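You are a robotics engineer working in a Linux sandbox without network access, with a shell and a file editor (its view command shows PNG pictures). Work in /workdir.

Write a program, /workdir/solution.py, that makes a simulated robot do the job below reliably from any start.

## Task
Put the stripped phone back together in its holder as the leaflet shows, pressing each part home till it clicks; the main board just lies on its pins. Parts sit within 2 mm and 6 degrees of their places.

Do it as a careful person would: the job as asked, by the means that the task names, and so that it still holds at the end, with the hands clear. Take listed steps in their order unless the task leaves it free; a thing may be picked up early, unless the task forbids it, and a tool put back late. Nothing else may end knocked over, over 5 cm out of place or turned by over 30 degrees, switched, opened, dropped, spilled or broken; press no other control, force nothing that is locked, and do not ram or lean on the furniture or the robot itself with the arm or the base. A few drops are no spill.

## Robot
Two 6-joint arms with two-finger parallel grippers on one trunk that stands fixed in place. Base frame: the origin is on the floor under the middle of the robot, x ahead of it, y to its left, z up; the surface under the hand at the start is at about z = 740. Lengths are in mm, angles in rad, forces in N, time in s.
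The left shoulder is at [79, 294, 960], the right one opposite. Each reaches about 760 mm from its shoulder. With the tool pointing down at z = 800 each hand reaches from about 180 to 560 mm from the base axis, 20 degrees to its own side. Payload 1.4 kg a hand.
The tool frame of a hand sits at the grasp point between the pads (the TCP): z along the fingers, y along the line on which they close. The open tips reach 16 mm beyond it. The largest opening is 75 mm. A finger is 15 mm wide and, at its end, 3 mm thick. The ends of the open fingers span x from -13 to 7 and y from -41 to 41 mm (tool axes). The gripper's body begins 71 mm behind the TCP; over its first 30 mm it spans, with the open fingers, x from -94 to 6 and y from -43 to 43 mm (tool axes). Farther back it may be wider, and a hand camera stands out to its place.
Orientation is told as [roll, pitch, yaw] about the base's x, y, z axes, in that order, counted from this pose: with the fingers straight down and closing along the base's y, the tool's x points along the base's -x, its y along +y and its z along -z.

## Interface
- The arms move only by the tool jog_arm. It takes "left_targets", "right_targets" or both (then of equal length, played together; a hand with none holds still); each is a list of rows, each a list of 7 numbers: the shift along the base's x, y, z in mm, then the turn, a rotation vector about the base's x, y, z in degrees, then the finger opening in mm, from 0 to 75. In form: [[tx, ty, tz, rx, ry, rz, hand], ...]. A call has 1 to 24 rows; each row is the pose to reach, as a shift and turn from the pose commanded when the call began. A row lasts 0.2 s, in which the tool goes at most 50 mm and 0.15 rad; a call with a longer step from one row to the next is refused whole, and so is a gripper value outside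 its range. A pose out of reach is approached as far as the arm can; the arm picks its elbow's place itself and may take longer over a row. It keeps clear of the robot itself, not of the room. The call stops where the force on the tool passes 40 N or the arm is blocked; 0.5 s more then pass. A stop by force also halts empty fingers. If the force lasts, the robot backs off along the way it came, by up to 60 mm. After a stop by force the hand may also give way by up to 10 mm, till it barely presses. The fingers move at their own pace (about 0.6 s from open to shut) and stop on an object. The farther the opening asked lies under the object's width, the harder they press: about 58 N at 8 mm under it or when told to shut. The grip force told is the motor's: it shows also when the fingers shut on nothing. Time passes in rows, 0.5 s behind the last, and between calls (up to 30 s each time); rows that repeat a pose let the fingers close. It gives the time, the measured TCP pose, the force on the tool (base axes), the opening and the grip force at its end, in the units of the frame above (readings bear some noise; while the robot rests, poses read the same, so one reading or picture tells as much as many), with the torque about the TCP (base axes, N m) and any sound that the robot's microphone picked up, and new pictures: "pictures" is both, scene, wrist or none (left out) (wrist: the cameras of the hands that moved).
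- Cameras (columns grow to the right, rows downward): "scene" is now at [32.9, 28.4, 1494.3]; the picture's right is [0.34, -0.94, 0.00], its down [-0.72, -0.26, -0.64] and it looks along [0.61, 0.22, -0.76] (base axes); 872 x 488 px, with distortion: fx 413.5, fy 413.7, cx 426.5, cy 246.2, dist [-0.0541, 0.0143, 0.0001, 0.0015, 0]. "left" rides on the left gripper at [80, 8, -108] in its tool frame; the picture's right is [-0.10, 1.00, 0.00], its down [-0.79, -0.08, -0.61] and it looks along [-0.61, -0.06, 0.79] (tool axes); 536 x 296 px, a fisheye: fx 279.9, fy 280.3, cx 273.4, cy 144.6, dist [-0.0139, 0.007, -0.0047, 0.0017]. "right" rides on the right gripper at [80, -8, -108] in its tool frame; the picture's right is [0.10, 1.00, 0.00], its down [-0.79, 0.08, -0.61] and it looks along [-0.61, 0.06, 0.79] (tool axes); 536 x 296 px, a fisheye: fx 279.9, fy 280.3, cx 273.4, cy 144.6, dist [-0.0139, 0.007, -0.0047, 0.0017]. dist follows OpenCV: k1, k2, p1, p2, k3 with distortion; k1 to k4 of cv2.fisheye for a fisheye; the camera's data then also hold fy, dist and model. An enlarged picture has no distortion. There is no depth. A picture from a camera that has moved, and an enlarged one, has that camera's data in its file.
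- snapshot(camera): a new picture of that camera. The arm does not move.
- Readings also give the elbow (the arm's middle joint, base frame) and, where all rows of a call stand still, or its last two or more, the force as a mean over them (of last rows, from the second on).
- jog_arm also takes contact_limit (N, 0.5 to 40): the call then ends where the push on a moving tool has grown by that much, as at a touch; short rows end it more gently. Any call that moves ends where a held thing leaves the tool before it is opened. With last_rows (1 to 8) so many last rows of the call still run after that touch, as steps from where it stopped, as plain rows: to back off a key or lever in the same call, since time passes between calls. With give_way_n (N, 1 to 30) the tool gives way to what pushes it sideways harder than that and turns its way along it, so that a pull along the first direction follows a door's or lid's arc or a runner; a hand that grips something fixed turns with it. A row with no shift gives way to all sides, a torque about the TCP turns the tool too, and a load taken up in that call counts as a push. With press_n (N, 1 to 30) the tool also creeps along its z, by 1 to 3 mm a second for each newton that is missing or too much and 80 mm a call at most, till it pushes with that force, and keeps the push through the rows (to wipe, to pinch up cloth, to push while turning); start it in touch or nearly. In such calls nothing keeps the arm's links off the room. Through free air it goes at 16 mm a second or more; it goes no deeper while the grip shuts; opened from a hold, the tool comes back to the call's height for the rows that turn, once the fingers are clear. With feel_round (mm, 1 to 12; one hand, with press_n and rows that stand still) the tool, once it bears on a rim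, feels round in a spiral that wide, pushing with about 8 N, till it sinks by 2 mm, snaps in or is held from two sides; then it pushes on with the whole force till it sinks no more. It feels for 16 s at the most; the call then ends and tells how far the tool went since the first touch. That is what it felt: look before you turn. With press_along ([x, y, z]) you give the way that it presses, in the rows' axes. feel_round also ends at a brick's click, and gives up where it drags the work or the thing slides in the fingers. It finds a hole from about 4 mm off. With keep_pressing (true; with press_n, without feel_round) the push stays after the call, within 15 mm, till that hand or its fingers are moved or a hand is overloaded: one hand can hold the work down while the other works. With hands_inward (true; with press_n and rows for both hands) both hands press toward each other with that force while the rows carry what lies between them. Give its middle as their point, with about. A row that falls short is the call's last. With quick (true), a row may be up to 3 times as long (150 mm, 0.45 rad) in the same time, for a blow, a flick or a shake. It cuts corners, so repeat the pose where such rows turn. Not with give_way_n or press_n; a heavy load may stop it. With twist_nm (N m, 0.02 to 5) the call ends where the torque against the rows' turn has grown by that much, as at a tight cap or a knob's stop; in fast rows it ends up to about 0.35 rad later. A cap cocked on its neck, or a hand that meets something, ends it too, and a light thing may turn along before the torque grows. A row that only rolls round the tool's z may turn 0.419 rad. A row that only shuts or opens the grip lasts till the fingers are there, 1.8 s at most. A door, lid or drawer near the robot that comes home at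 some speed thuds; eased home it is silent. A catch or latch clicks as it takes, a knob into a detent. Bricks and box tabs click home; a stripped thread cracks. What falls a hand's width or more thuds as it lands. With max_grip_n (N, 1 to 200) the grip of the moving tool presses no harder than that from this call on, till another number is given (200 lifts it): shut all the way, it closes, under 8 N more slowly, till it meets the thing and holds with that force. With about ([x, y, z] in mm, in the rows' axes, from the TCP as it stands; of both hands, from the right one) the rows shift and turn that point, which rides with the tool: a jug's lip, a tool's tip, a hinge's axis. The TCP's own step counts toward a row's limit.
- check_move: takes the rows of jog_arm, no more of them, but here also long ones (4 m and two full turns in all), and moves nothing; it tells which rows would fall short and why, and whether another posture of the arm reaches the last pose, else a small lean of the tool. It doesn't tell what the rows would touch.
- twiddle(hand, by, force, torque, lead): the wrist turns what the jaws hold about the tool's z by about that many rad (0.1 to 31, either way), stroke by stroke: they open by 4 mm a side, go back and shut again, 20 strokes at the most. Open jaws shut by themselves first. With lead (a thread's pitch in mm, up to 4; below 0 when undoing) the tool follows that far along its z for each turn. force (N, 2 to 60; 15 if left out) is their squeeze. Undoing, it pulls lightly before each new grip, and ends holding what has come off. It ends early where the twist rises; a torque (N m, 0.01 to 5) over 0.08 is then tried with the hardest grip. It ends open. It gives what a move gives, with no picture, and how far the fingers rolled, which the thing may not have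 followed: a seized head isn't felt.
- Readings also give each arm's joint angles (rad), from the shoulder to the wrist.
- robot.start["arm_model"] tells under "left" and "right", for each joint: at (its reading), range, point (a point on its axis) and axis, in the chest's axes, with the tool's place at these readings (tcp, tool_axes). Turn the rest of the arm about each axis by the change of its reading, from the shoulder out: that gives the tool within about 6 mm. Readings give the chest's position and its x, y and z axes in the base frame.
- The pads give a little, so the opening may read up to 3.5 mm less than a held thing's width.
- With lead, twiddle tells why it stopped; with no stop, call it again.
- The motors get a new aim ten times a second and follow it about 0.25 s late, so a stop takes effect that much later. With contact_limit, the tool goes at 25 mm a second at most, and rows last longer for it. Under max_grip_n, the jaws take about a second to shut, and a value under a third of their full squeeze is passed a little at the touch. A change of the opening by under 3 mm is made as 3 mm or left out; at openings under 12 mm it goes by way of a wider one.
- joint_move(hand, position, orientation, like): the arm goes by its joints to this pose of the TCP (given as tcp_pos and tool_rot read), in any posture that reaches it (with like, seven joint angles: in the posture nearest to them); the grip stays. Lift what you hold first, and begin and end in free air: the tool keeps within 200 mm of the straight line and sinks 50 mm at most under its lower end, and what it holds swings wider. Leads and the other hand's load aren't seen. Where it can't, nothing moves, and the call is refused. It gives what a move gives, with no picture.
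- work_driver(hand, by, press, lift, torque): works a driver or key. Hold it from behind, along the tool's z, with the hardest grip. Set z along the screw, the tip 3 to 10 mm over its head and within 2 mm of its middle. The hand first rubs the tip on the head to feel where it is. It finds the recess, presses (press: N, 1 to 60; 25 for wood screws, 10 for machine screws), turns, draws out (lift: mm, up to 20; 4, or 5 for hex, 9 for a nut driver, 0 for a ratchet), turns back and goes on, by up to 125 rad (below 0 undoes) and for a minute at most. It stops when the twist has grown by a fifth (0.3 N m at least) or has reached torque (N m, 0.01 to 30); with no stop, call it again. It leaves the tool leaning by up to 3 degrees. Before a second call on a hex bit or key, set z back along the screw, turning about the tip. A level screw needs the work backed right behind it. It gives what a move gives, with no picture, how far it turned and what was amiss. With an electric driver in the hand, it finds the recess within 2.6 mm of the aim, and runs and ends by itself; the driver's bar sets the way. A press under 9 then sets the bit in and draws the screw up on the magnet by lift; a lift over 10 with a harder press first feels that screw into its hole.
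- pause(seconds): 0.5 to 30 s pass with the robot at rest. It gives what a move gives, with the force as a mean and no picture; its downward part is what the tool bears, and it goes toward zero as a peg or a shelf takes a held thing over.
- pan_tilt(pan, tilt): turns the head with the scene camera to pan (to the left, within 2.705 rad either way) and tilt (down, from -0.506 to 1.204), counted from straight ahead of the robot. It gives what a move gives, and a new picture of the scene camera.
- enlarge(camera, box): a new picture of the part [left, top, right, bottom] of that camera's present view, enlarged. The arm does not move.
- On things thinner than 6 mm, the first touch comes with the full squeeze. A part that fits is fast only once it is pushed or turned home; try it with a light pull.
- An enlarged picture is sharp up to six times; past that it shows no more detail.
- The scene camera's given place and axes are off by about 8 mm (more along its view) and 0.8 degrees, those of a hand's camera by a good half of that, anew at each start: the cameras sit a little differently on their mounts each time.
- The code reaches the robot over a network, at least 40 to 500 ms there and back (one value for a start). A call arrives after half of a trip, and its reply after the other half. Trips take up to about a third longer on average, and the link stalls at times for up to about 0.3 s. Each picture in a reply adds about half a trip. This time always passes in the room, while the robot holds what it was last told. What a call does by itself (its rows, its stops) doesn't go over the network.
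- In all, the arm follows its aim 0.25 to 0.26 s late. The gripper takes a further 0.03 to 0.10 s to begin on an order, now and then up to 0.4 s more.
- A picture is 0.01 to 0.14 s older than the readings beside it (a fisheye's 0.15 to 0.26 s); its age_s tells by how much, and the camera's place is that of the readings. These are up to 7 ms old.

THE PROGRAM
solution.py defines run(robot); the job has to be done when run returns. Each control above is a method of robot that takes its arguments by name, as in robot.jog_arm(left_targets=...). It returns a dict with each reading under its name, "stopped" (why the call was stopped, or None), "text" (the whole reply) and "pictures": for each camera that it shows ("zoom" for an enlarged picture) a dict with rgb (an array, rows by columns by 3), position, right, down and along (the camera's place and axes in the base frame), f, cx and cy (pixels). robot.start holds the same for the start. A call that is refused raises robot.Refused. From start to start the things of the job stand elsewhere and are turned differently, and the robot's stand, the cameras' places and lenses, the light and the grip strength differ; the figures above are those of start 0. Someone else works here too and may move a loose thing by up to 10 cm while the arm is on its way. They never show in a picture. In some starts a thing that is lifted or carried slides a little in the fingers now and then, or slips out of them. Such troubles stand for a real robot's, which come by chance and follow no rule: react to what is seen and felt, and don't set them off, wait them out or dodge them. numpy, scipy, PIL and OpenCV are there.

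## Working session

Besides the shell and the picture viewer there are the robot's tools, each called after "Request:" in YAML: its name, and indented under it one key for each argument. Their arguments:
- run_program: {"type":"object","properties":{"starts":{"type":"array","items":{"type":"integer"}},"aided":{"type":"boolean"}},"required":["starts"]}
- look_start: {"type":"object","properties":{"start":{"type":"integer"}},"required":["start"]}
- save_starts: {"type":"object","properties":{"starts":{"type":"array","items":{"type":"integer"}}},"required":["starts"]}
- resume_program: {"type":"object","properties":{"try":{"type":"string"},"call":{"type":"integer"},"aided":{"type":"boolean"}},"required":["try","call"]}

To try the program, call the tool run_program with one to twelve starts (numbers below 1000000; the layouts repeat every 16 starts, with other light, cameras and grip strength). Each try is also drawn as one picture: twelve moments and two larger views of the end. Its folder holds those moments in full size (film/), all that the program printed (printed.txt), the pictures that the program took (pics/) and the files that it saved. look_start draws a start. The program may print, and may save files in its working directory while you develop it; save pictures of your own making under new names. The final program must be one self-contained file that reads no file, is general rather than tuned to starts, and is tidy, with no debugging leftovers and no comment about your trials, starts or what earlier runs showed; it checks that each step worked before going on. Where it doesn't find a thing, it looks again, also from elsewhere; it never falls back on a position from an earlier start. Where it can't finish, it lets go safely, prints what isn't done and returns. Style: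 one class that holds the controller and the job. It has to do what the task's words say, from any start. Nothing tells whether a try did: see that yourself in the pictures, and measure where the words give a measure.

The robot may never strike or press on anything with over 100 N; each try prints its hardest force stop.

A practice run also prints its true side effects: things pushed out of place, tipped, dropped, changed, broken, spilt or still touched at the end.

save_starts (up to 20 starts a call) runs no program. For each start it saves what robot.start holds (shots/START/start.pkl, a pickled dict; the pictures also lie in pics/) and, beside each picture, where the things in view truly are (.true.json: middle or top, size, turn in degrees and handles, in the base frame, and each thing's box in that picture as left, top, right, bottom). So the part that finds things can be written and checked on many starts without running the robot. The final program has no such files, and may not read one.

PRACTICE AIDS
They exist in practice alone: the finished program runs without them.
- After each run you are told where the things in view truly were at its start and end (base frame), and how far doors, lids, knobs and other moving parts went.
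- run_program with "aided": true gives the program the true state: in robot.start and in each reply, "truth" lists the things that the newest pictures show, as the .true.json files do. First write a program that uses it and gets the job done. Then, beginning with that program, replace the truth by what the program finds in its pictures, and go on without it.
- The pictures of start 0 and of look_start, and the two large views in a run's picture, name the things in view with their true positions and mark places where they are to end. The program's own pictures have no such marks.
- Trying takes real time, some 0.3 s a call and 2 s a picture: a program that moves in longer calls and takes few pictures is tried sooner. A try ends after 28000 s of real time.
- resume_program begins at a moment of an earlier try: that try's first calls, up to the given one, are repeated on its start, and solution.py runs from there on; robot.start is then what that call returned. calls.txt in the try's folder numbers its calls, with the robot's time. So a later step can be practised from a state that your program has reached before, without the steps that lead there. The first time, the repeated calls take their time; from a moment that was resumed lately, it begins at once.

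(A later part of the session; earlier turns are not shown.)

```bash
cd /workdir && cat p4.py | head -420
```

```text
# ------------------------------------------------------------------------------------------ the job

SAFE = 38.0
HOVER = 16.0
PROUD = 1.5
PRESSES = (12, 16, 19)
PARKED = np.array([-0.3, 0.05, 1.8, 1.25, 1.57, -0.3])
WOBBLE = variances(0.7, 0.7, 0.7, 0.004, 0.004, 0.004)
STEPS_FOR_A_PART = 40


class Trouble(Exception):
    """A step has not worked."""


class PhoneAssembly:
    """Finds the parts, and puts them into the phone one by one.

    A Kalman filter holds the phone's place in the base frame and, for each arm, the offsets of its joints, of its
    camera, and what remains near its present posture. Every picture of a thing at a known height corrects it.
    """

    def __init__(self, robot):
        self.robot = robot
        self.reading = robot.start
        self.arms = [self.new_arm(name, 4 + 18 * k) for k, name in enumerate(("left", "right"))]
        self.frames = {name: np.array(picture["rgb"].shape[1::-1]) for name, picture in robot.start["pictures"].items()}
        self.pans = [0.0, 0.2, -0.2]
        self.state = np.zeros(40)
        self.spread = variances(12, 12, 12, 0.02, *np.repeat([0.035, 0.035, 0.8, 0.006, 0.7, 0.004] * 2, 3))
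        self.landmark = None
        self.head_error = np.eye(4)
        self.adrift = True
        self.jolted = True
        self.bench = []
        self.places = {}
        self.vague = set()
        self.misses = []
        self.plan = None
        self.clicks = 0
        self.presses = 0
        self.popped = False
        self.done = []
        self.phone = HOLDER.model

    def new_arm(self, name, first):
        model, picture = self.reading["arm_model"][name], self.reading["pictures"][name]
        zero, (low, high) = np.array(model["at"])[JOINTS], np.array(model["range"])[JOINTS].T
        return Record(name=name, side=1 if name == "right" else -1, zero=zero,
                      low=low + [0.12, 0.12, 0.35, 0.12, 0.12, 0.12], high=high - 0.12,
                      axes=np.array(model["axis"])[JOINTS], points=np.array(model["point"])[JOINTS],
                      tool=axes_at(model["tool_axes"], model["tcp"]),
                      chest=axes_at(self.reading["chest axes"], self.reading["chest position"]),
                      lens=Record(f=picture["f"], centre=np.array([picture["cx"], picture["cy"]])),
                      mount=inv(tool_read(self.reading, name)) @ camera_of(picture),
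                      offsets=slice(first, first + 6), slack=slice(first + 6, first + 12),
                      local=slice(first + 12, first + 18),
                      command=zero, angles=zero, opening=min(75.0, self.reading[name + "_opening"]),
                      friction=FRICTION.copy(), calibrated=False, load=None)

    # -- the whole job

    def run(self):
        try:
            for name in PARTS:
                self.assemble(name)
        except Trouble as trouble:
            print(f"Given up: {trouble}. Not fitted: {', '.join(name for name in PARTS if name not in self.done)}.")
        else:
            print("The phone is back together.")
        finally:
            self.stand_clear()

    def assemble(self, name):
        """Take the step that the state of things calls for, till the part is home."""
        self.clicks, self.presses, self.misses = 0, 0, []
        for step in itertools.count():
            if name in self.done and not self.popped:
                return
            if step == STEPS_FOR_A_PART:
                raise Trouble(f"the {name} does not go home")
            try:
                self.next_step(name)
            except (Trouble, LinAlgError) as trouble:
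                print(f"With the {name}: {trouble}.")

    def next_step(self, name):
        untried = [arm for arm in self.arms if not arm.calibrated]
        if self.jolted:
            self.anchor()
        elif self.adrift:
            self.survey()
        elif untried:
            self.calibrate(untried[0])
        elif self.plan and self.plan.arm.load:
            self.deliver(self.plan.arm)
        elif name in self.done:
            self.press_again(self.plan.arm)
        elif self.is_home(name):
            self.done.append(name)
            self.places.pop(name, None)
            self.phone = joined([(self.phone, np.eye(4)), (PARTS[name].model, PARTS[name].seat)])
        elif name not in self.places:
            self.find(name)
        elif self.worth_pressing(name):
            self.press_home(self.plan.arm, name)
        else:
            self.pick(name)

    def is_home(self, name):
        """Whether the part has clicked or, if it is one that does not, is seen to lie flat in its place."""
        if PARTS[name].clicks:
            return self.clicks > 0
        return self.in_guides(name) and self.astray(name, self.places[name])[1] < 1.2

    def worth_pressing(self, name):
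        return self.in_guides(name) and self.presses < 3

    def stand_clear(self):
        """Lay down what is still held, and take the hands away."""
        for arm in self.arms * 2:
            try:
                if arm.load:
                    self.set_aside(arm)
                self.park(arm)
            except Trouble as trouble:
                print(f"In standing clear: {trouble}.")

    # -- where things are

    def tool(self, arm, angles=None, change=0):
        state = self.state + change
        angles = arm.angles if angles is None else angles
        flange = forward(arm, angles + state[arm.offsets])[0]
        return inv(pose(*state[:4])) @ flange @ motion(state[arm.slack] + state[arm.local])

    def camera(self, arm, change=0):
        return self.tool(arm, change=change) @ arm.mount

    def offset(self, arm, held, goal):
        return twist_of(inv(goal) @ self.tool(arm) @ held)

    def angles_for(self, arm, tool):
        flange = pose(*self.state[:4]) @ tool @ inv(motion(self.state[arm.slack] + self.state[arm.local]))
        angles = backward(arm, flange)
        return None if angles is None else angles - self.state[arm.offsets]

    def nearest(self, arm, tool, room=0.13):
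        """The angles for that pose, drawn toward the shoulder as far as is needed to reach it."""
        inward = (apply(inv(pose(*self.state[:4])) @ arm.chest, arm.points[0]) - tool[:3, 3]) * [1, 1, 0]
        for share in np.arange(0, 0.4, 0.02):
            angles = self.angles_for(arm, pose(*inward * share) @ tool)
            if leeway(arm, angles) > room:
                return angles
        raise Trouble("the place is out of reach")

    def width(self, arm):
        return self.reading[arm.name + "_opening"]

    def lowest(self, arm, angles):
        """The height of the lowest point of the hand and of what it holds."""
        points = hand_points(self.width(arm))
        if arm.load:
            points = np.vstack([points, self.corners(arm.load.name, arm.load.place)])
        return apply(self.tool(arm, angles), points)[:, 2].min()

    def raised(self, arm, angles, height):
        """These angles with the shoulder raised till nothing is under that height."""
        for _ in range(3):
            angles = angles - SHOULDER * max(0, height - self.lowest(arm, angles)) / 540
        return angles

    def corners(self, name, place, margin=0):
        size = PARTS[name].size
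        return apply(place, prism(rect(0, 0, *size[:2] + 2 * margin), 0, size[2]))

    def things(self, but=None):
        """The holder with what is fitted, and the loose parts, as (model, pose) pairs."""
        parts = [(PARTS[name].model, place) for name, place in self.places.items() if name != but]
        return [(self.phone, np.eye(4))] + parts

    def clearance(self, points, but=None):
        return min(gap(model, apply(inv(place), points)) for model, place in self.things(but) + self.bench)

    def ground(self, name, place, margin=-2):
        """The height of the highest thing under a part at that place."""
        reach = PARTS[name].size[:2] / 2 + margin
        x, y = np.meshgrid(*(np.linspace(-side, side, 3 + int(side / 3)) for side in reach))
        above = apply(levelled(place, 100), np.c_[x.ravel(), y.ravel(), np.zeros(x.size)])
        return 100 - min(trace(model, apply(inv(there), above), np.tile(-there[2, :3], (x.size, 1)))[0].min()
                         for model, there in self.things(name) + self.bench)

    def astray(self, name, place):
        """How far the corners of a part at that place are from their seat: sideways, and in height."""
        seat = PARTS[name].seat
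        if PARTS[name].turns != 1:
            pitch = 2 * np.pi / (PARTS[name].turns or 360)
            seat = seat @ pose(yaw=pitch * np.rint(yaw_of(place) / pitch))
        errors = np.abs(self.corners(name, place) - self.corners(name, seat))[:4]
        return errors[:, :2].max(), errors[:, 2].max()

    def in_guides(self, name):
        if name not in self.places or name in self.vague:
            return False
        item, place = PARTS[name], self.places[name]
        aside, above = self.astray(name, place)
        return aside < 1.7 and above < item.mouth + 2.5 and (tilt_of(place) < 0.16 or not item.clicks)

    def settled(self, arm, name, place):
        """That pose, drawn along the line of sight toward the height at which a part stands in its guides, if it
        fits them better there: a picture tells the distance of a small part least well."""
        item, ray = PARTS[name], place[:3, 3] - self.camera(arm)[:3, 3]
        doubt = item.clicks * 40 / item.size.max() / norm(ray)
        slide = ray * np.clip((item.seat[2, 3] + PROUD - place[2, 3]) / ray[2], -doubt, doubt)
        return min((pose(*share * slide) @ place for share in (0, 0.5, 1)), key=lambda there: self.astray(name, there))

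    def room_for(self, name, tool, width, least, most):
        """How much wider than a part the fingers may open at that pose, between these limits."""
        for spare in np.arange(least, most + 4):
            if self.clearance(apply(tool, hand_points(width + spare)), name) < 0.3:
                break
        return max(least, spare - 3)

    # -- moving

    def play(self, arm, path, opening=None, **options):
        """Command these joint angles, one set to a row, with rows between where they lie far apart."""
        arm.opening = arm.opening if opening is None else float(np.clip(opening, 0, 75))
        path = list(np.clip(path, arm.low - 0.06, arm.high + 0.06))
        path = [angles for start, end in zip([arm.command, *path], path)
                for angles in self.steps(arm, start, end, 3 if options.get("quick") else 1)]
        for first in range(0, len(path), 24):
            start, stretch = forward(arm, arm.command)[0], path[first:first + 24]
            rows = [[*shift_and_turn(start, forward(arm, angles)[0]) * np.repeat([1, 180 / np.pi], 3), arm.opening]
                    for angles in stretch]
            self.order("jog_arm", **{arm.name + "_targets": np.array(rows).tolist()}, **options)
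            arm.command = stretch[-1]
            halted = self.reading["stopped"] or "out of reach" in self.reading["text"]
            if halted:
                self.jolted = True
                for each in self.arms:
                    each.command = each.angles
            if arm.load and self.width(arm) < arm.load.width - 4:
                self.lose(arm.load.name, self.tool(arm) @ arm.load.place)
                arm.load = None
                raise Trouble("it has slipped out of the fingers")
            if halted:
                raise Trouble(f"the {arm.name} arm was stopped")

    def anchor(self):
        """Lift the hands free and command the poses that they have: after a stop it is not known from where
        the rows count."""
        self.jolted = False
        for arm in self.arms:
            self.lift(arm, HOVER)
            arm.command, arm.friction = arm.angles, FRICTION.copy()
            self.order("joint_move", hand=arm.name, position=self.reading[arm.name + "_tcp_pos"],
                       orientation=self.reading[arm.name + "_tool_rot"], like=self.reading[arm.name + "_joint angles"])

    def order(self, control, **arguments):
        try:
            self.take(getattr(self.robot, control)(**arguments))
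        except self.robot.Refused as refusal:
            raise Trouble(f"a move was refused ({refusal})") from refusal

    def take(self, reading):
        """Take in new readings; what was learned about a posture fades as the arm leaves it."""
        self.reading = reading
        heard = str(reading.get("heard"))
        clicks = self.clicks + heard.count("snap") - heard.count("pop")
        self.clicks, self.popped = max(clicks, 0), self.popped or clicks < 0
        for arm in self.arms:
            angles = backward(arm, tool_read(reading, arm.name), self.joints(arm))
            angles = self.joints(arm) if angles is None else angles
            kept = np.exp(-norm(angles - arm.angles) / 0.3)
            self.state[arm.local] *= kept
            self.spread[arm.local] *= kept
            self.spread[:, arm.local] *= kept
            self.spread[arm.local, arm.local] += (1 - kept ** 2) * WOBBLE
            arm.angles = angles

    def joints(self, arm):
        return np.array(self.reading[arm.name + "_joint angles"])[JOINTS]

    def steps(self, arm, start, end, pace=1):
        move = shift_and_turn(forward(arm, start)[0], forward(arm, end)[0])
        size = max(norm(move[:3]) / 40, norm(move[3:]) / 0.125, np.abs(end - start).max() / 0.125)
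        return ramp(start, end, int(size / pace) + 1)

    def move(self, arm, *corners, opening=None):
        """Go through these sets of angles, and in the end as much farther as friction holds the joints back."""
        corners = [arm.command, *corners]
        path = [angles for start, end in zip(corners, corners[1:]) if norm(end - start) > 1e-3
                for angles in self.steps(arm, start, end)]
        goal, way = corners[-1], np.zeros(6)
        for angles in [arm.angles, *path]:
            way = np.where(np.abs(goal - angles) > 0.012, np.sign(goal - angles), way)
        beyond = goal + SLIDING_SHARE * way * arm.friction[(way > 0).astype(int), np.arange(6)]
        self.play(arm, path + [beyond] * 2 + [goal], opening)

    def travel(self, arm, goal, opening=None):
        """Go to these angles over everything on the mat, with the other arm out of the way."""
        for other in self.arms:
            if other is not arm and goal is not PARKED:
                self.park(other)
        way = [arm.command, *self.steps(arm, arm.command, goal)]
        if self.bench:
            way = [self.raised(arm, angles, SAFE) for angles in way]
        self.move(arm, *way, goal, opening=opening)

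    def park(self, arm):
        if norm(arm.command - PARKED) > 0.01:
            self.travel(arm, PARKED)

    def lift(self, arm, height):
        """Raise the shoulder till the hand and its load are really that high."""
        for more in (10, 18, 26):
            if self.lowest(arm, arm.angles) < height:
                self.move(arm, self.raised(arm, arm.angles, height + more))

    def strained(self, arm):
        return np.abs((arm.command - arm.angles) / FRICTION.mean(0)).max() > 0.15

    def relax(self, arm):
        """Take the strain off the joints, so that their play rests in its middle."""
        if self.strained(arm):
            self.play(arm, [arm.angles])

    def nudge(self, arm, step):
        """Turn joints by small steps with a pulse that just overcomes their friction, and learn how great that is."""
        rest, before, way = arm.angles, self.joints(arm), np.sign(step)
        kind = (way > 0).astype(int), np.arange(6)
        self.play(arm, [rest + way * arm.friction[kind] + step / PULSE_SHARE, rest], quick=True)
        gone = (self.joints(arm) - before) * way
        short = np.where(gone < 0.0015, np.abs(step) + 0.001, np.abs(step) - gone) * np.abs(way)
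        arm.friction[kind] = np.clip(arm.friction[kind] + 0.8 * np.clip(short, -0.007, 0.007),
                                     0.5 * FRICTION[kind], 2 * FRICTION[kind])

    def line_up(self, arm, held, goal, weights, tolerance, above=0.0):
        """Nudge a pose in the hand to a goal, or so far above it that lowering the shoulder takes it there.
        The weights say what each part of the error counts. It ends where no nudge promises to gain the tolerance."""
        for attempt in range(24):
            error, slope = slopes(lambda change: twist_of(inv(goal) @ self.tool(arm, arm.angles + change) @ held), 6)
            mix = np.eye(6)
            if above:
                mix[:, 2] -= slope[:, 1] / slope[2, 1] * (np.arange(6) != 2)
            mix *= np.array(weights)[:, None]
            error, slope = mix @ error - [0, 0, weights[2] * above, 0, 0, 0], mix @ slope
            left, step = min(self.corrections(arm, error, slope), key=lambda option: option[0])
            if error @ error - left > (tolerance * (1 + attempt / 6)) ** 2:
                if np.abs(step).max() > 0.03:
                    self.move(arm, arm.angles + step * np.where(SHOULDER & (step > 0), 0.6, 1))
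                else:
                    self.nudge(arm, step * np.where(SHOULDER & (step > 0), 0.8, 1))
            elif norm(error) > 2.5 + tolerance:
                break
            elif self.strained(arm):
                self.relax(arm)
            else:
                return
        self.jolted = True
        raise Trouble("the hand does not line up")

    def corrections(self, arm, error, slope):
        """For each choice of joints: the squared error to be expected after their best step, and that step."""
        least, most = np.minimum(arm.low - arm.angles, 0), np.maximum(arm.high - arm.angles, 0)
        for chosen in map(np.array, itertools.product([False, True], repeat=6)):
            step, free = np.zeros(6), chosen.copy()
            for _ in range(2):
                share = slope[:, free]
                rest = error + slope @ (step * ~free)
                step[free] = -solve(share.T @ share + 60 * np.eye(free.sum()), share.T @ rest)
                free &= (least < step) & (step < most)
                step = np.clip(step, least, most)
            yield norm(error + slope @ step) ** 2 + 0.4 * norm(slope * SCATTER * chosen) ** 2, step

    def hover(self, arm, tool, height, opening=None):
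        """Come to rest over a pose of the tool, with only the shoulder raised."""
        self.travel(arm, self.raised(arm, self.nearest(arm, tool, 0), height), opening)

    def touch_down(self, arm, held, goal, shake=True):
        """Lower the shoulder alone till the hand bears lightly, and shake the friction out of the wrist."""
        aim = arm.angles + SHOULDER * (arm.friction[1, 1] + 0.006 + self.offset(arm, held, goal)[2] / 500)
        ways = [[1, 0, 0, 1, 1, 1], [-1, 0, 0, 1, -1, -1], [1, 0, 0, -1, 1, -1], [-1, 0, 0, -1, -1, 1]]
        shaking = list(aim + arm.friction.mean(0) * [0.8, 0, 0, 1, 1, 1] * ways) if shake else []
        self.play(arm, ramp(arm.angles, aim, 5) + [aim] * 2 + shaking + [aim])
        self.unsettle(arm)

    def unsettle(self, arm):
        """A push bends the arm by more than its readings tell, and may shift the holder."""
        self.spread[arm.local, arm.local] += 2 * WOBBLE
        self.spread[:4, :4] += variances(0.4, 0.4, 0, 0.003)

    def set_fingers(self, arm, opening):
        self.play(arm, [arm.command] * 3, opening)

    # -- looking

    def enlarge(self, camera, middle, width, height):
        limit = self.frames[camera]
        size = np.minimum([width, height], limit)
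        corner = np.clip(middle - size / 2, 0, limit - size)
        reply = self.robot.enlarge(camera=camera, box=[int(value) for value in (*corner, *corner + size)])
        return view_of(reply["pictures"]["zoom"])

    def look(self, arm, points, widest=200):
        """An enlarged picture of these points from a hand's camera."""
        self.relax(arm)
        seen = apply(inv(self.camera(arm)), points)
        aside = norm(seen[:, :2], axis=1, keepdims=True)
        spots = seen[:, :2] / aside * np.arctan2(aside, seen[:, 2:]) * arm.lens.f + arm.lens.centre
        size = np.clip(np.ptp(spots, axis=0).max(), 90, widest)
        return self.enlarge(arm.name, (spots.min(0) + spots.max(0)) / 2, size, size)

    def scene_of(self, arm, but=None):
        """What may hide a part, or without a name the holder, from a hand's camera, in that camera's axes."""
        back = inv(self.camera(arm))
        tool = back @ self.tool(arm)
```

```bash
cd /workdir && sed -n 420,872p p4.py
```

```text
        tool = back @ self.tool(arm)
        scene = [(model, back @ place) for model, place in self.things(but)[0 if but else 1:]]
        if arm.load and arm.load.name != but:
            scene.append((PARTS[arm.load.name].model, tool @ arm.load.place))
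        return scene + hand_scene(tool, self.width(arm))

    def match(self, view, name, others, guess, *priors):
        """Fit a part, or without a name the holder; a later, wider prior counts where it fits clearly better."""
        model, best = PARTS[name].model if name else self.phone, Record(share=-1, count=1)
        for prior in priors:
            if best.share < 0.85:
                result = fit(view, lambda place: outline(view, model, place, others), guess, prior)
                if result.share > best.share + 0.1 and result.share * result.count >= best.share * best.count:
                    best = result
        return best

    def observe(self, arm, view, name, place, *owns, needed=0.6):
        """Fit a thing near a place that is known to within one of its own covariances.
        Corrects the filter, and gives the pose in the phone's axes; None if it is not there."""
        def mismatch(change, seen):
            return twist_of(inv(seen) @ inv(self.camera(arm, change)) @ place)

        guess = inv(self.camera(arm)) @ place
        slope = slopes(lambda change: mismatch(change, guess), 40)[1]
        priors = [slope @ self.spread @ slope.T + own for own in owns]
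        result = self.match(view, name, self.scene_of(arm, name), guess, *priors)
        if result.share < needed:
            return None
        gain = self.spread @ slope.T @ inv(result.prior)
        change = np.zeros(40)
        for _ in range(4):
            change = gain @ (slope @ change - mismatch(change, result.place))
        self.state = self.state + change
        self.spread = self.spread - gain @ (result.prior - result.spread) @ gain.T
        return self.camera(arm) @ result.place

    def observe_holder(self, arm, view):
        for looseness in (0, 1):
            self.spread[:4, :4] += looseness * variances(2.5, 2.5, 0, 0.02)
            if self.observe(arm, view, None, np.eye(4), 1e-6 * np.eye(6), needed=0.5) is not None:
                return
        self.adrift = True
        raise Trouble("the holder is not where it was")

    def overview(self):
        """A picture of the mat from the head, with the holder's pose in it."""
        for arm in self.arms:
            self.park(arm)
        self.order("pan_tilt", pan=self.pans[0], tilt=0.97)
        view = view_of(self.reading["pictures"]["scene"])
        holder = search(view, HOLDER, inv(view.given) @ pose(500, 0, 740 - MAT), (220, 320))[0][1]
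        view = self.close_up(holder, 640)
        result = self.match(view, None, [], holder, variances(4, 4, 14, 0.015, 0.015, 0.06))
        if result.share < 0.55:
            self.pans.append(self.pans.pop(0))
            raise Trouble("the holder is not to be seen")
        return view, result.place

    def close_up(self, place, width):
        """An enlarged picture from the head, about that wide at a pose in its camera's axes."""
        view = view_of(self.reading["pictures"]["scene"])
        return self.enlarge("scene", project(view, place[:3, 3]), *np.array([1, 0.56]) * width * view.f / place[2, 3])

    def sharpened(self, view, holder):
        return mosaic(view, [self.close_up(holder @ pose(x, 0, STAND), 380) for x in (-135, 135)])

    def survey(self):
        """Find the holder with the scene camera: the first time with all parts, later to follow where it went."""
        view, holder = self.overview()
        self.landmark = pose(*(view.given @ holder)[:3, 3], yaw_of(view.given @ holder))
        if not self.bench:
            self.state[:4] = *self.landmark[:3, 3], yaw_of(self.landmark)
            self.take_stock(self.sharpened(view, holder), holder)
        shift = levelled(inv(pose(*self.state[:4])) @ self.head_error @ self.landmark, 0)
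        if norm(twist_of(shift) * [1, 1, 0, 0, 0, 80]) > 4:
            moved = pose(*self.state[:4]) @ shift
            self.state[:4] = *moved[:3, 3], yaw_of(moved)
            self.spread[:4, :4] += variances(2, 2, 0, 0.015)
            self.bench = [(model, inv(shift) @ place) for model, place in self.bench]
            self.places = {name: place if self.in_guides(name) else inv(shift) @ place
                           for name, place in self.places.items()}
        self.adrift = False
        return view, holder

    def take_stock(self, view, holder):
        """Find the parts, the plainest to see first: the cover lies on the mat, the others on small stands."""
        self.bench = [(BENCH, np.eye(4))]
        levels = {name: MAT if name == "back cover" else STAND for name in PARTS}
        options = [(score, name, inv(holder) @ place) for name, item in PARTS.items()
                   for score, place in search(view, item, holder @ pose(z=levels[name]), (290, 150), count=8)]
        for _, name, place in sorted(options, key=lambda option: -option[0]):
            if name not in self.places and self.ground(name, place) < MAT + 1:
                self.places[name] = place
                if levels[name] == STAND:
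                    stand = prism(rect(0, 0, *0.8 * PARTS[name].size[:2]), MAT - STAND, 0)
                    self.bench.append((build((stand, "mat")), place))

    def lose(self, name, place):
        """A part is gone from that place."""
        self.places.pop(name, None)
        self.misses.append(place)

    def find(self, name):
        """Seek a part all over the bench, and note the likeliest place: near where it was, and not yet tried."""
        view, holder = self.survey()
        view, item = self.sharpened(view, holder), PARTS[name]
        scene = [(model, holder @ place) for model, place in self.things() + self.bench[:1]]
        options = [(0.45, levelled(last, self.ground(name, last))) for last in self.misses[:1]]
        for score, place in search(view, item, holder @ pose(z=STAND), (310, 170), count=10):
            place = self.rested(name, inv(holder) @ place, inv(holder)[:3, 3])
            way = apart(place, self.misses[0]) if self.misses else 0
            options.append((score + 0.6 * evidence(view, item.model, holder @ place, scene) - way / 1500, place))
        tries = [sum(apart(place, miss) < 10 for miss in self.misses[1:]) for _, place in options]
        self.places[name] = options[np.argmax([score - 0.25 * tried for (score, _), tried in zip(options, tries)])][1]
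        self.vague.add(name)
        if any(tries):
            self.pans.append(self.pans.pop(0))

    def rested(self, name, place, eye):
        """That pose, moved along the line of sight from above till it lies on something."""
        ray = (place[:3, 3] - eye) / (place[2, 3] - eye[2])
        for z in np.arange(10, MAT - 8, -2):
            there = pose(*ray * (z - place[2, 3])) @ place
            if self.ground(name, there) > z - 1:
                break
        return levelled(there, z)

    def spot(self, arm, name):
        """Measure where a part lies with a hand's camera; if it is not just where it was thought, seek it nearby."""
        item, place = PARTS[name], self.places[name]
        if name not in self.vague:
            turn, tilted = 0.04 if item.turns else 1e-3, tilt_of(place) > 0.03
            own = variances(2, 2, 1, 0.05, 0.05, turn) if tilted else variances(2, 2, 0.2, 0.004, 0.004, turn)
            found = self.observe(arm, self.look(arm, self.corners(name, place, 8)), name, place, own, needed=0.76)
            if found is not None:
                return found
        view, camera = self.look(arm, self.corners(name, place, 30)), self.camera(arm)
        guesses = search(view, item, inv(camera) @ levelled(place, place[2, 3]), (35, 35), count=3)
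        best = self.likeliest(arm, view, name, [inv(camera) @ place] + [guess for _, guess in guesses])
        self.vague.discard(name)
        if best.worth > 0.8:
            found = self.observe(arm, view, name, camera @ best.place, self.loosely(name, best.place, 6))
            if found is not None:
                ground = self.ground(name, found)
                return levelled(found, ground) if tilt_of(found) < 0.1 and abs(found[2, 3] - ground) < 2 else found
        self.lose(name, place)
        raise Trouble("it is not where it was")

    def likeliest(self, arm, view, name, guesses):
        """The best fit of a part near any of these guesses; if it is not a good one, the part may lie aslant."""
        item, scene = PARTS[name], self.scene_of(arm, name)
        bench = [(BENCH, inv(self.camera(arm)) @ self.bench[0][1])]

        def tried(guess):
            result = self.match(view, name, scene, guess, self.loosely(name, guess, 6))
            result.worth = (result.share * min(1, result.count / 60)
                            + 0.5 * evidence(view, item.model, result.place, scene + bench))
            return result

        results = sorted(map(tried, guesses), key=lambda result: -result.worth)
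        if results[0].share < 0.88:
            top = pose(z=item.size[2])
            turns = [(0.5, 0, 0), (-0.5, 0, 0), (0, 0.5, 0), (0, -0.5, 0), (0, 0, 1.57), (0, 0, 3.14), (0, 0, -1.57)]
            results += [tried(results[0].place @ top @ motion([0, 0, 0, *turn]) @ inv(top)) for turn in turns]
        return max(results, key=lambda result: result.worth)

    def loosely(self, name, seen, along):
        """The covariance of a part that may lie aslant, and that much nearer to the camera or farther."""
        ray = inv(seen)[:3, 3] / norm(seen[:3, 3])
        spread = variances(1.5, 1.5, 1.5, 0.15, 0.15, 0.08 if PARTS[name].turns else 1e-3)
        spread[:3, :3] += along ** 2 * np.outer(ray, ray)
        return spread

    def seen_in_hand(self, arm, view):
        load = arm.load
        result = self.match(view, load.name, self.scene_of(arm, load.name), inv(arm.mount) @ load.taken,
                            load.spread, load.spread + load.slide)
        if result.share < 0.4:
            raise Trouble("it is not clear how it sits in the fingers")
        return arm.mount @ result.place

    def check_load(self, arm, view):
        """Measure how the part sits in the fingers; if it seems to have slid, look again before another background."""
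        load, place = arm.load, self.seen_in_hand(arm, view)
        if differ(load.place, place, load.spread):
            self.lift(arm, self.lowest(arm, arm.angles) + 3)
            view = self.look(arm, self.corners(load.name, self.tool(arm) @ place, 10))
            first, place = place, self.seen_in_hand(arm, view)
            if differ(load.place, place, load.spread):
                if differ(first, place, load.spread):
                    raise Trouble("it is not clear how it sits in the fingers")
                load.taken = place
        load.place = place

    def look_over(self, arm, name):
        """Look at a part's seat, and at the part if it is in the fingers."""
        points = self.corners(name, PARTS[name].seat, 20)
        if arm.load:
            points = np.vstack([points, self.corners(name, self.tool(arm) @ arm.load.place, 3)])
        view = self.look(arm, points, 230)
        self.observe_holder(arm, view)
        if arm.load:
            self.check_load(arm, view)
        return view

    def inspect(self, arm, name):
        """See how a part lies at its seat."""
        self.vague.add(name)
        self.play(arm, [arm.angles], max(arm.opening, 60))
        view, place = self.look_over(arm, name), self.places[name]
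        own = variances(0.8, 0.8, 1.2, 0.05, 0.05, 0.035 if PARTS[name].turns else 1e-3)
        found = self.observe(arm, view, name, levelled(place, PARTS[name].seat[2, 3] + 1), own, 7 * own, needed=0.5)
        if found is None:
            raise Trouble("it is not to be seen in its seat")
        self.vague.remove(name)
        self.places[name] = self.settled(arm, name, found)

    def calibrate(self, arm):
        """Find how the hand's camera sits from the fingers, and the joints' offsets from views of the holder."""
        self.travel(arm, self.nearest(arm, fingers_at((arm.side * 170, -85, 50), arm.side * -1.0, -0.4, 0)), 66)
        view = self.look(arm, apply(self.tool(arm), [[6, -48, 20], [6, 48, 20], [-40, 0, -22]]))
        result = fit(view, lambda place: finger_outline(view, self.width(arm), place), inv(arm.mount),
                     carried(variances(4, 4, 6, 0.008, 0.008, 0.008), arm.mount))
        if result.share < 0.8:
            raise Trouble("the fingers are not to be seen")
        arm.mount = inv(result.place)
        for number, (y, z, turn, lean) in enumerate([(-35, 60, -1.2, -0.5), (-35, 45, 0.4, 0.3), (10, 30, 0, 0.55)]):
            self.travel(arm, self.nearest(arm, fingers_at((0, y, z), arm.side * turn, lean, 0)), 75)
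            view = self.look(arm, stack(rect(0, 0, 70, 150), 0))
            if number == 0:
                holder = self.camera(arm) @ search(view, HOLDER, inv(self.camera(arm)), (50, 50), 0.14)[0][1]
                self.absorb(arm, inv(holder) @ self.tool(arm))
            self.observe_holder(arm, view)
        self.head_error = pose(*self.state[:4]) @ inv(self.landmark)
        arm.calibrated = True

    def absorb(self, arm, tool):
        """Move the state, without making it surer, so that the tool has about that pose."""
        for _ in range(3):
            error, slope = slopes(lambda change: twist_of(inv(tool) @ self.tool(arm, change=change)), 40)
            own = variances(1, 1, 10, 0.05, 0.05, 0.05)
            self.state = self.state - self.spread @ slope.T @ solve(slope @ self.spread @ slope.T + own, error)

    # -- planning

    def grasps(self, name):
        """The ways to hold a part, the best first: a hand that leans back a little sees and grips best.
        Where the part has been sought in vain, another side is preferred."""
        item, found, failed = PARTS[name], [], self.plan if len(self.misses) > 1 else None
        turns = np.radians(np.arange(0, 360, 90 if item.turns else 15))
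        for lean, arm, turn in itertools.product(np.radians(np.arange(-34, 45, 4)), self.arms, turns):
            width = item.size[int(abs(np.sin(turn)) > 0.5)]
            frame = pose(z=item.size[2], yaw=turn) @ pose(y=-item.back)
            in_vain = failed is not None and arm is failed.arm and np.cos(turn - failed.turn) > 0.7
            if width < 66:
                found.append(Record(arm=arm, turn=turn, lean=lean, width=width, frame=frame,
                                    tool=frame @ fingers_at((0, 0, 0), 0, lean, item.grip),
                                    cost=1.3 * abs(lean + 0.25) - 0.3 + 0.6 * in_vain))
        return sorted(found, key=lambda grasp: grasp.cost)

    def strain(self, name, grasp, place, spare=3.5):
        """What it costs to be near the end of the arm's reach, and near other things, with the part at that place."""
        room = leeway(grasp.arm, self.angles_for(grasp.arm, place @ grasp.tool))
        if room < 0.02:
            return np.inf
        clear = self.clearance(apply(place @ grasp.tool, hand_points(grasp.width + spare)), name)
        return 250 * max(0, 0.14 - room) ** 2 + 2.5 * max(0, 0.8 - clear)

    def best_way(self, name, grasps, start, goal):
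        """The cheapest plan to take the part from a place to a goal."""
        turns, best = PARTS[name].turns or 12, Record(total=np.inf)
        for grasp in grasps:
            if grasp.cost >= best.total:
                break
            cost = grasp.cost + self.strain(name, grasp, goal @ pose(z=PARTS[name].mouth / 2))
            for number in sorted(range(turns), key=lambda number: min(number, turns - number)):
                place = start @ pose(yaw=2 * np.pi * number / turns)
                total = cost + self.strain(name, grasp, place, 6) if cost < best.total else np.inf
                if total < best.total:
                    best = Record(**vars(grasp), start=place, goal=goal, total=total)
        return best

    def make_plan(self, name):
        """How to take a part to its seat, or else to a free place on the mat where it lies better."""
        seat, start, grasps = PARTS[name].seat, self.places[name], self.grasps(name)
        direct = self.best_way(name, grasps, start, seat)
        if direct.total < 1.6:
            return direct
        taking = [grasp for grasp in grasps if self.strain(name, grasp, start, 6) < 4]
        putting = [grasp for grasp in grasps if self.strain(name, grasp, seat @ pose(z=PARTS[name].mouth / 2)) < 4]
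        options = [(direct.total, direct)]
        for stop in self.free_places(name, start):
            first = self.best_way(name, taking, start, stop)
            if first.total < np.inf:
                second = min(self.best_way(name, putting, stop, seat).total, 6 + 3 * abs(yaw_of(stop)))
                options.append((0.5 + max(first.total, 0) + max(second, 0) + abs(yaw_of(stop)) / 4, first))
        total, plan = min(options, key=lambda option: option[0])
        if total == np.inf:
            self.lose(name, start)
            raise Trouble("it is out of reach")
        return plan

    def free_places(self, name, near):
        """For each way round, the two free places for a part on the mat that lie nearest to a pose."""
        mat = self.bench[0][1]
        spots = [mat @ pose(x, y, MAT) for x in range(-220, 221, 20) for y in range(-80, 61, 20)]
        spots = sorted((spot for spot in spots if abs(spot[0, 3]) > 70), key=lambda spot: apart(spot, near))
        for yaw in np.radians(np.arange(-180, 180, 20)):
            turned = (pose(*spot[:3, 3], yaw) for spot in spots[:40])
            yield from itertools.islice((place for place in turned if self.ground(name, place, 7) < MAT + 1), 2)

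    # -- the steps

    def pick(self, name):
        plan = self.plan = self.make_plan(name)
        arm, item, place = plan.arm, PARTS[name], plan.start
        spare = min(self.room_for(name, place @ plan.tool, plan.width, 6, 26), 75 - plan.width)
        height = self.corners(name, place)[:, 2].max() + (24 if name in self.vague else 14)
        self.places[name] = place
        self.hover(arm, place @ plan.tool, height, plan.width + spare)
        place = self.places[name] = self.spot(arm, name)
        if np.abs(self.corners(name, place) - self.corners(name, plan.start)).max() > 12 or self.worth_pressing(name):
            return
        held, goal = inv(plan.tool) @ plan.frame, place @ plan.frame
        across = 0.4 if spare > 12 else 0.7
        self.line_up(arm, held, goal, [across, 0.5, 0.05, 12, 10, 10], 0.9, above=12)
        if spare < 16:
            self.line_up(arm, held, goal, [across, 0.5, 0.4, 10, 10, 10], 0.7, above=item.grip + 3)
        self.line_up(arm, held, goal, [across, 0.5, 0.9, 10, 10, 10], 0.5)
        self.close_on(arm, name)
        taken = held @ inv(motion(self.offset(arm, held, goal) * [0, 1, 1, 1, 0, 0])) @ inv(plan.frame)
        spread = variances(0.25, 0.6, 0.6, 0.04, 0.02, 0.01 if item.turns else 1e-3)
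        slide = variances(0.3, 2.5, 2, 0.25, 0.1, 0.03 if item.turns else 1e-3)
        arm.load = Record(name=name, taken=taken, place=taken, width=self.width(arm), origin=self.places.pop(name),
                          spread=carried(spread, plan.frame), slide=carried(slide, plan.frame), goal=plan.goal, tries=0)
        self.presses, self.misses = 0, []

    def close_on(self, arm, name):
        """Shut the fingers slowly, so that the part stays level, and then firmly."""
        self.play(arm, [arm.command] * 5, 0, max_grip_n=7)
        self.play(arm, [arm.command] * 3, 0, max_grip_n=22)
        if not -2.5 < self.width(arm) - self.plan.width < 1.5:
            self.set_fingers(arm, max(self.width(arm), self.plan.width) + 6)
            self.lift(arm, self.corners(name, self.places[name])[:, 2].max() + 5)
            raise Trouble("the fingers did not take it squarely")

    def deliver(self, arm):
        """Take the part to its goal; if that fails again and again, lay it down to take it anew."""
        load = arm.load
        load.tries += 1
        if load.tries > 2:
            self.set_aside(arm)
        elif load.goal is not PARTS[load.name].seat:
            self.set_down(arm, load.goal)
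        else:
            self.insert(arm, load.name)
            self.release(arm)
            if not self.clicks:
                self.inspect(arm, load.name)

    def set_aside(self, arm):
        """Lay the part on the mat near where it was taken, best turned as it belongs."""
        load = arm.load
        self.set_down(arm, min(self.free_places(load.name, load.origin), default=load.origin,
                               key=lambda place: self.strain(load.name, self.plan, place, 8) + abs(yaw_of(place))))

    def set_down(self, arm, place):
        name, held = arm.load.name, inv(self.plan.tool)
        held[:3, 3] = arm.load.place[:3, 3]
        self.hover(arm, place @ inv(held), place[2, 3] + HOVER)
        with suppress(Trouble):
            self.line_up(arm, held, place, [0.4, 0.4, 0.1, 15, 15, 5], 1.0, above=6)
        if arm.load:
            self.touch_down(arm, held, place, shake=False)
            self.release(arm)
            self.places[name] = levelled(self.places[name], place[2, 3])

    def insert(self, arm, name):
        """Line the part up over its seat and lower it, till it is seen to stand in its guides."""
        item = PARTS[name]
        mouth, reach = item.seat @ pose(z=item.mouth), item.size[:2] / 2
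        weights = [1, 1, 0.12, max(reach[1], 14), reach[0], norm(reach) if item.turns else 2]
        self.hover(arm, mouth @ self.plan.tool, item.seat[2, 3] + HOVER)
        self.look_over(arm, name)
        self.line_up(arm, arm.load.place, mouth, weights, 0.7, above=6)
        for allowed in (1.0, 1.1, 1.3, 1.5):
            self.look_over(arm, name)
            self.line_up(arm, arm.load.place, mouth, weights, 0.25, above=5)
            self.touch_down(arm, arm.load.place, item.seat)
            self.look_over(arm, name)
            place = self.settled(arm, name, self.tool(arm) @ arm.load.place)
            if self.clicks or self.astray(name, place)[0] < allowed * max(1, item.mouth / 2.7):
                if item.tall and not self.clicks:
                    self.touch_down(arm, arm.load.place, item.seat)
                    self.push(arm, arm.load.place, PRESSES[:2])
                return
            self.lift(arm, mouth[2, 3] + 2)
        raise Trouble("it does not find its guides")

    def release(self, arm):
        self.relax(arm)
        name, place = arm.load.name, self.tool(arm) @ arm.load.place
        self.places[name], arm.load = place, None
        self.vague.add(name)
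        self.set_fingers(arm, self.width(arm) + self.room_for(name, self.tool(arm), self.width(arm), 4.2, 14))
        self.lift(arm, self.corners(name, place)[:, 2].max() + 5)
        self.unsettle(arm)

    def press_home(self, arm, name):
        """Press the part till it clicks; one that does not click is only touched, to make it settle."""
        self.presses += 1
        self.vague.add(name)
        self.press(arm, name, PRESSES if PARTS[name].clicks else (4,))
        if not self.clicks:
            self.inspect(arm, name)

    def press_again(self, arm):
        """A fitted part has popped out of its seat: press them again, the nearest first, till one clicks."""
        self.clicks = 0
        for name in sorted(self.done, key=lambda name: apart(PARTS[name].seat, PARTS[self.done[-1]].seat)):
            if PARTS[name].clicks and not self.clicks:
                self.press(arm, name, PRESSES[:2])
        self.popped = False
        if not self.clicks:
            raise Trouble("a part was heard to pop, but none clicks again")

    def press(self, arm, name, forces):
        """Press on the part's top with the fingertips, which lean forward so that they bear on nothing else."""
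        item = PARTS[name]
        top = item.seat @ pose(z=item.size[2] + 1)
        tools = [fingers_at((0, 0, 0), turn, lean, 0.01) for turn in (self.plan.turn, 0)
                 for lean in np.arange(max(self.plan.lean, 0.07), 0.85, 0.07)]
        held = inv(max(tools, key=lambda tool: min(0.05, leeway(arm, self.angles_for(arm, top @ tool)))))
        offset = self.offset(arm, held, top)
        if norm(offset[:2]) > 20 or norm(offset[3:]) > 0.17:
            self.hover(arm, top @ inv(held), top[2, 3] + 12, 60)
            self.look_over(arm, name)
        self.set_fingers(arm, 12 if item.size.max() >= 18 else 4)
        self.line_up(arm, held, top, [1, 1, 0.1, 5, 5, 2], 0.7, above=7)
        self.touch_down(arm, held, top, shake=False)
        if norm(self.offset(arm, held, top)[:2]) < 0.3 * item.size[:2].min():
            self.push(arm, held, forces)
        self.lift(arm, top[2, 3] + 5)

    def push(self, arm, held, forces):
        """Bear on a pose in the hand harder and harder, till something clicks."""
        rest, (tool, jacobian) = arm.command, forward(arm, arm.angles)
        give = jacobian.T @ np.r_[0, 0, -1, np.cross(tool[:3, :3] @ held[:3, 3], [0, 0, -1])] / STIFFNESS
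        for force in forces:
            if not self.clicks:
                self.play(arm, ramp(arm.command, rest + force * give, 3) + [rest + force * give] * 2)
        self.play(arm, ramp(arm.command, rest, 2) + [arm.angles])
        self.unsettle(arm)
```

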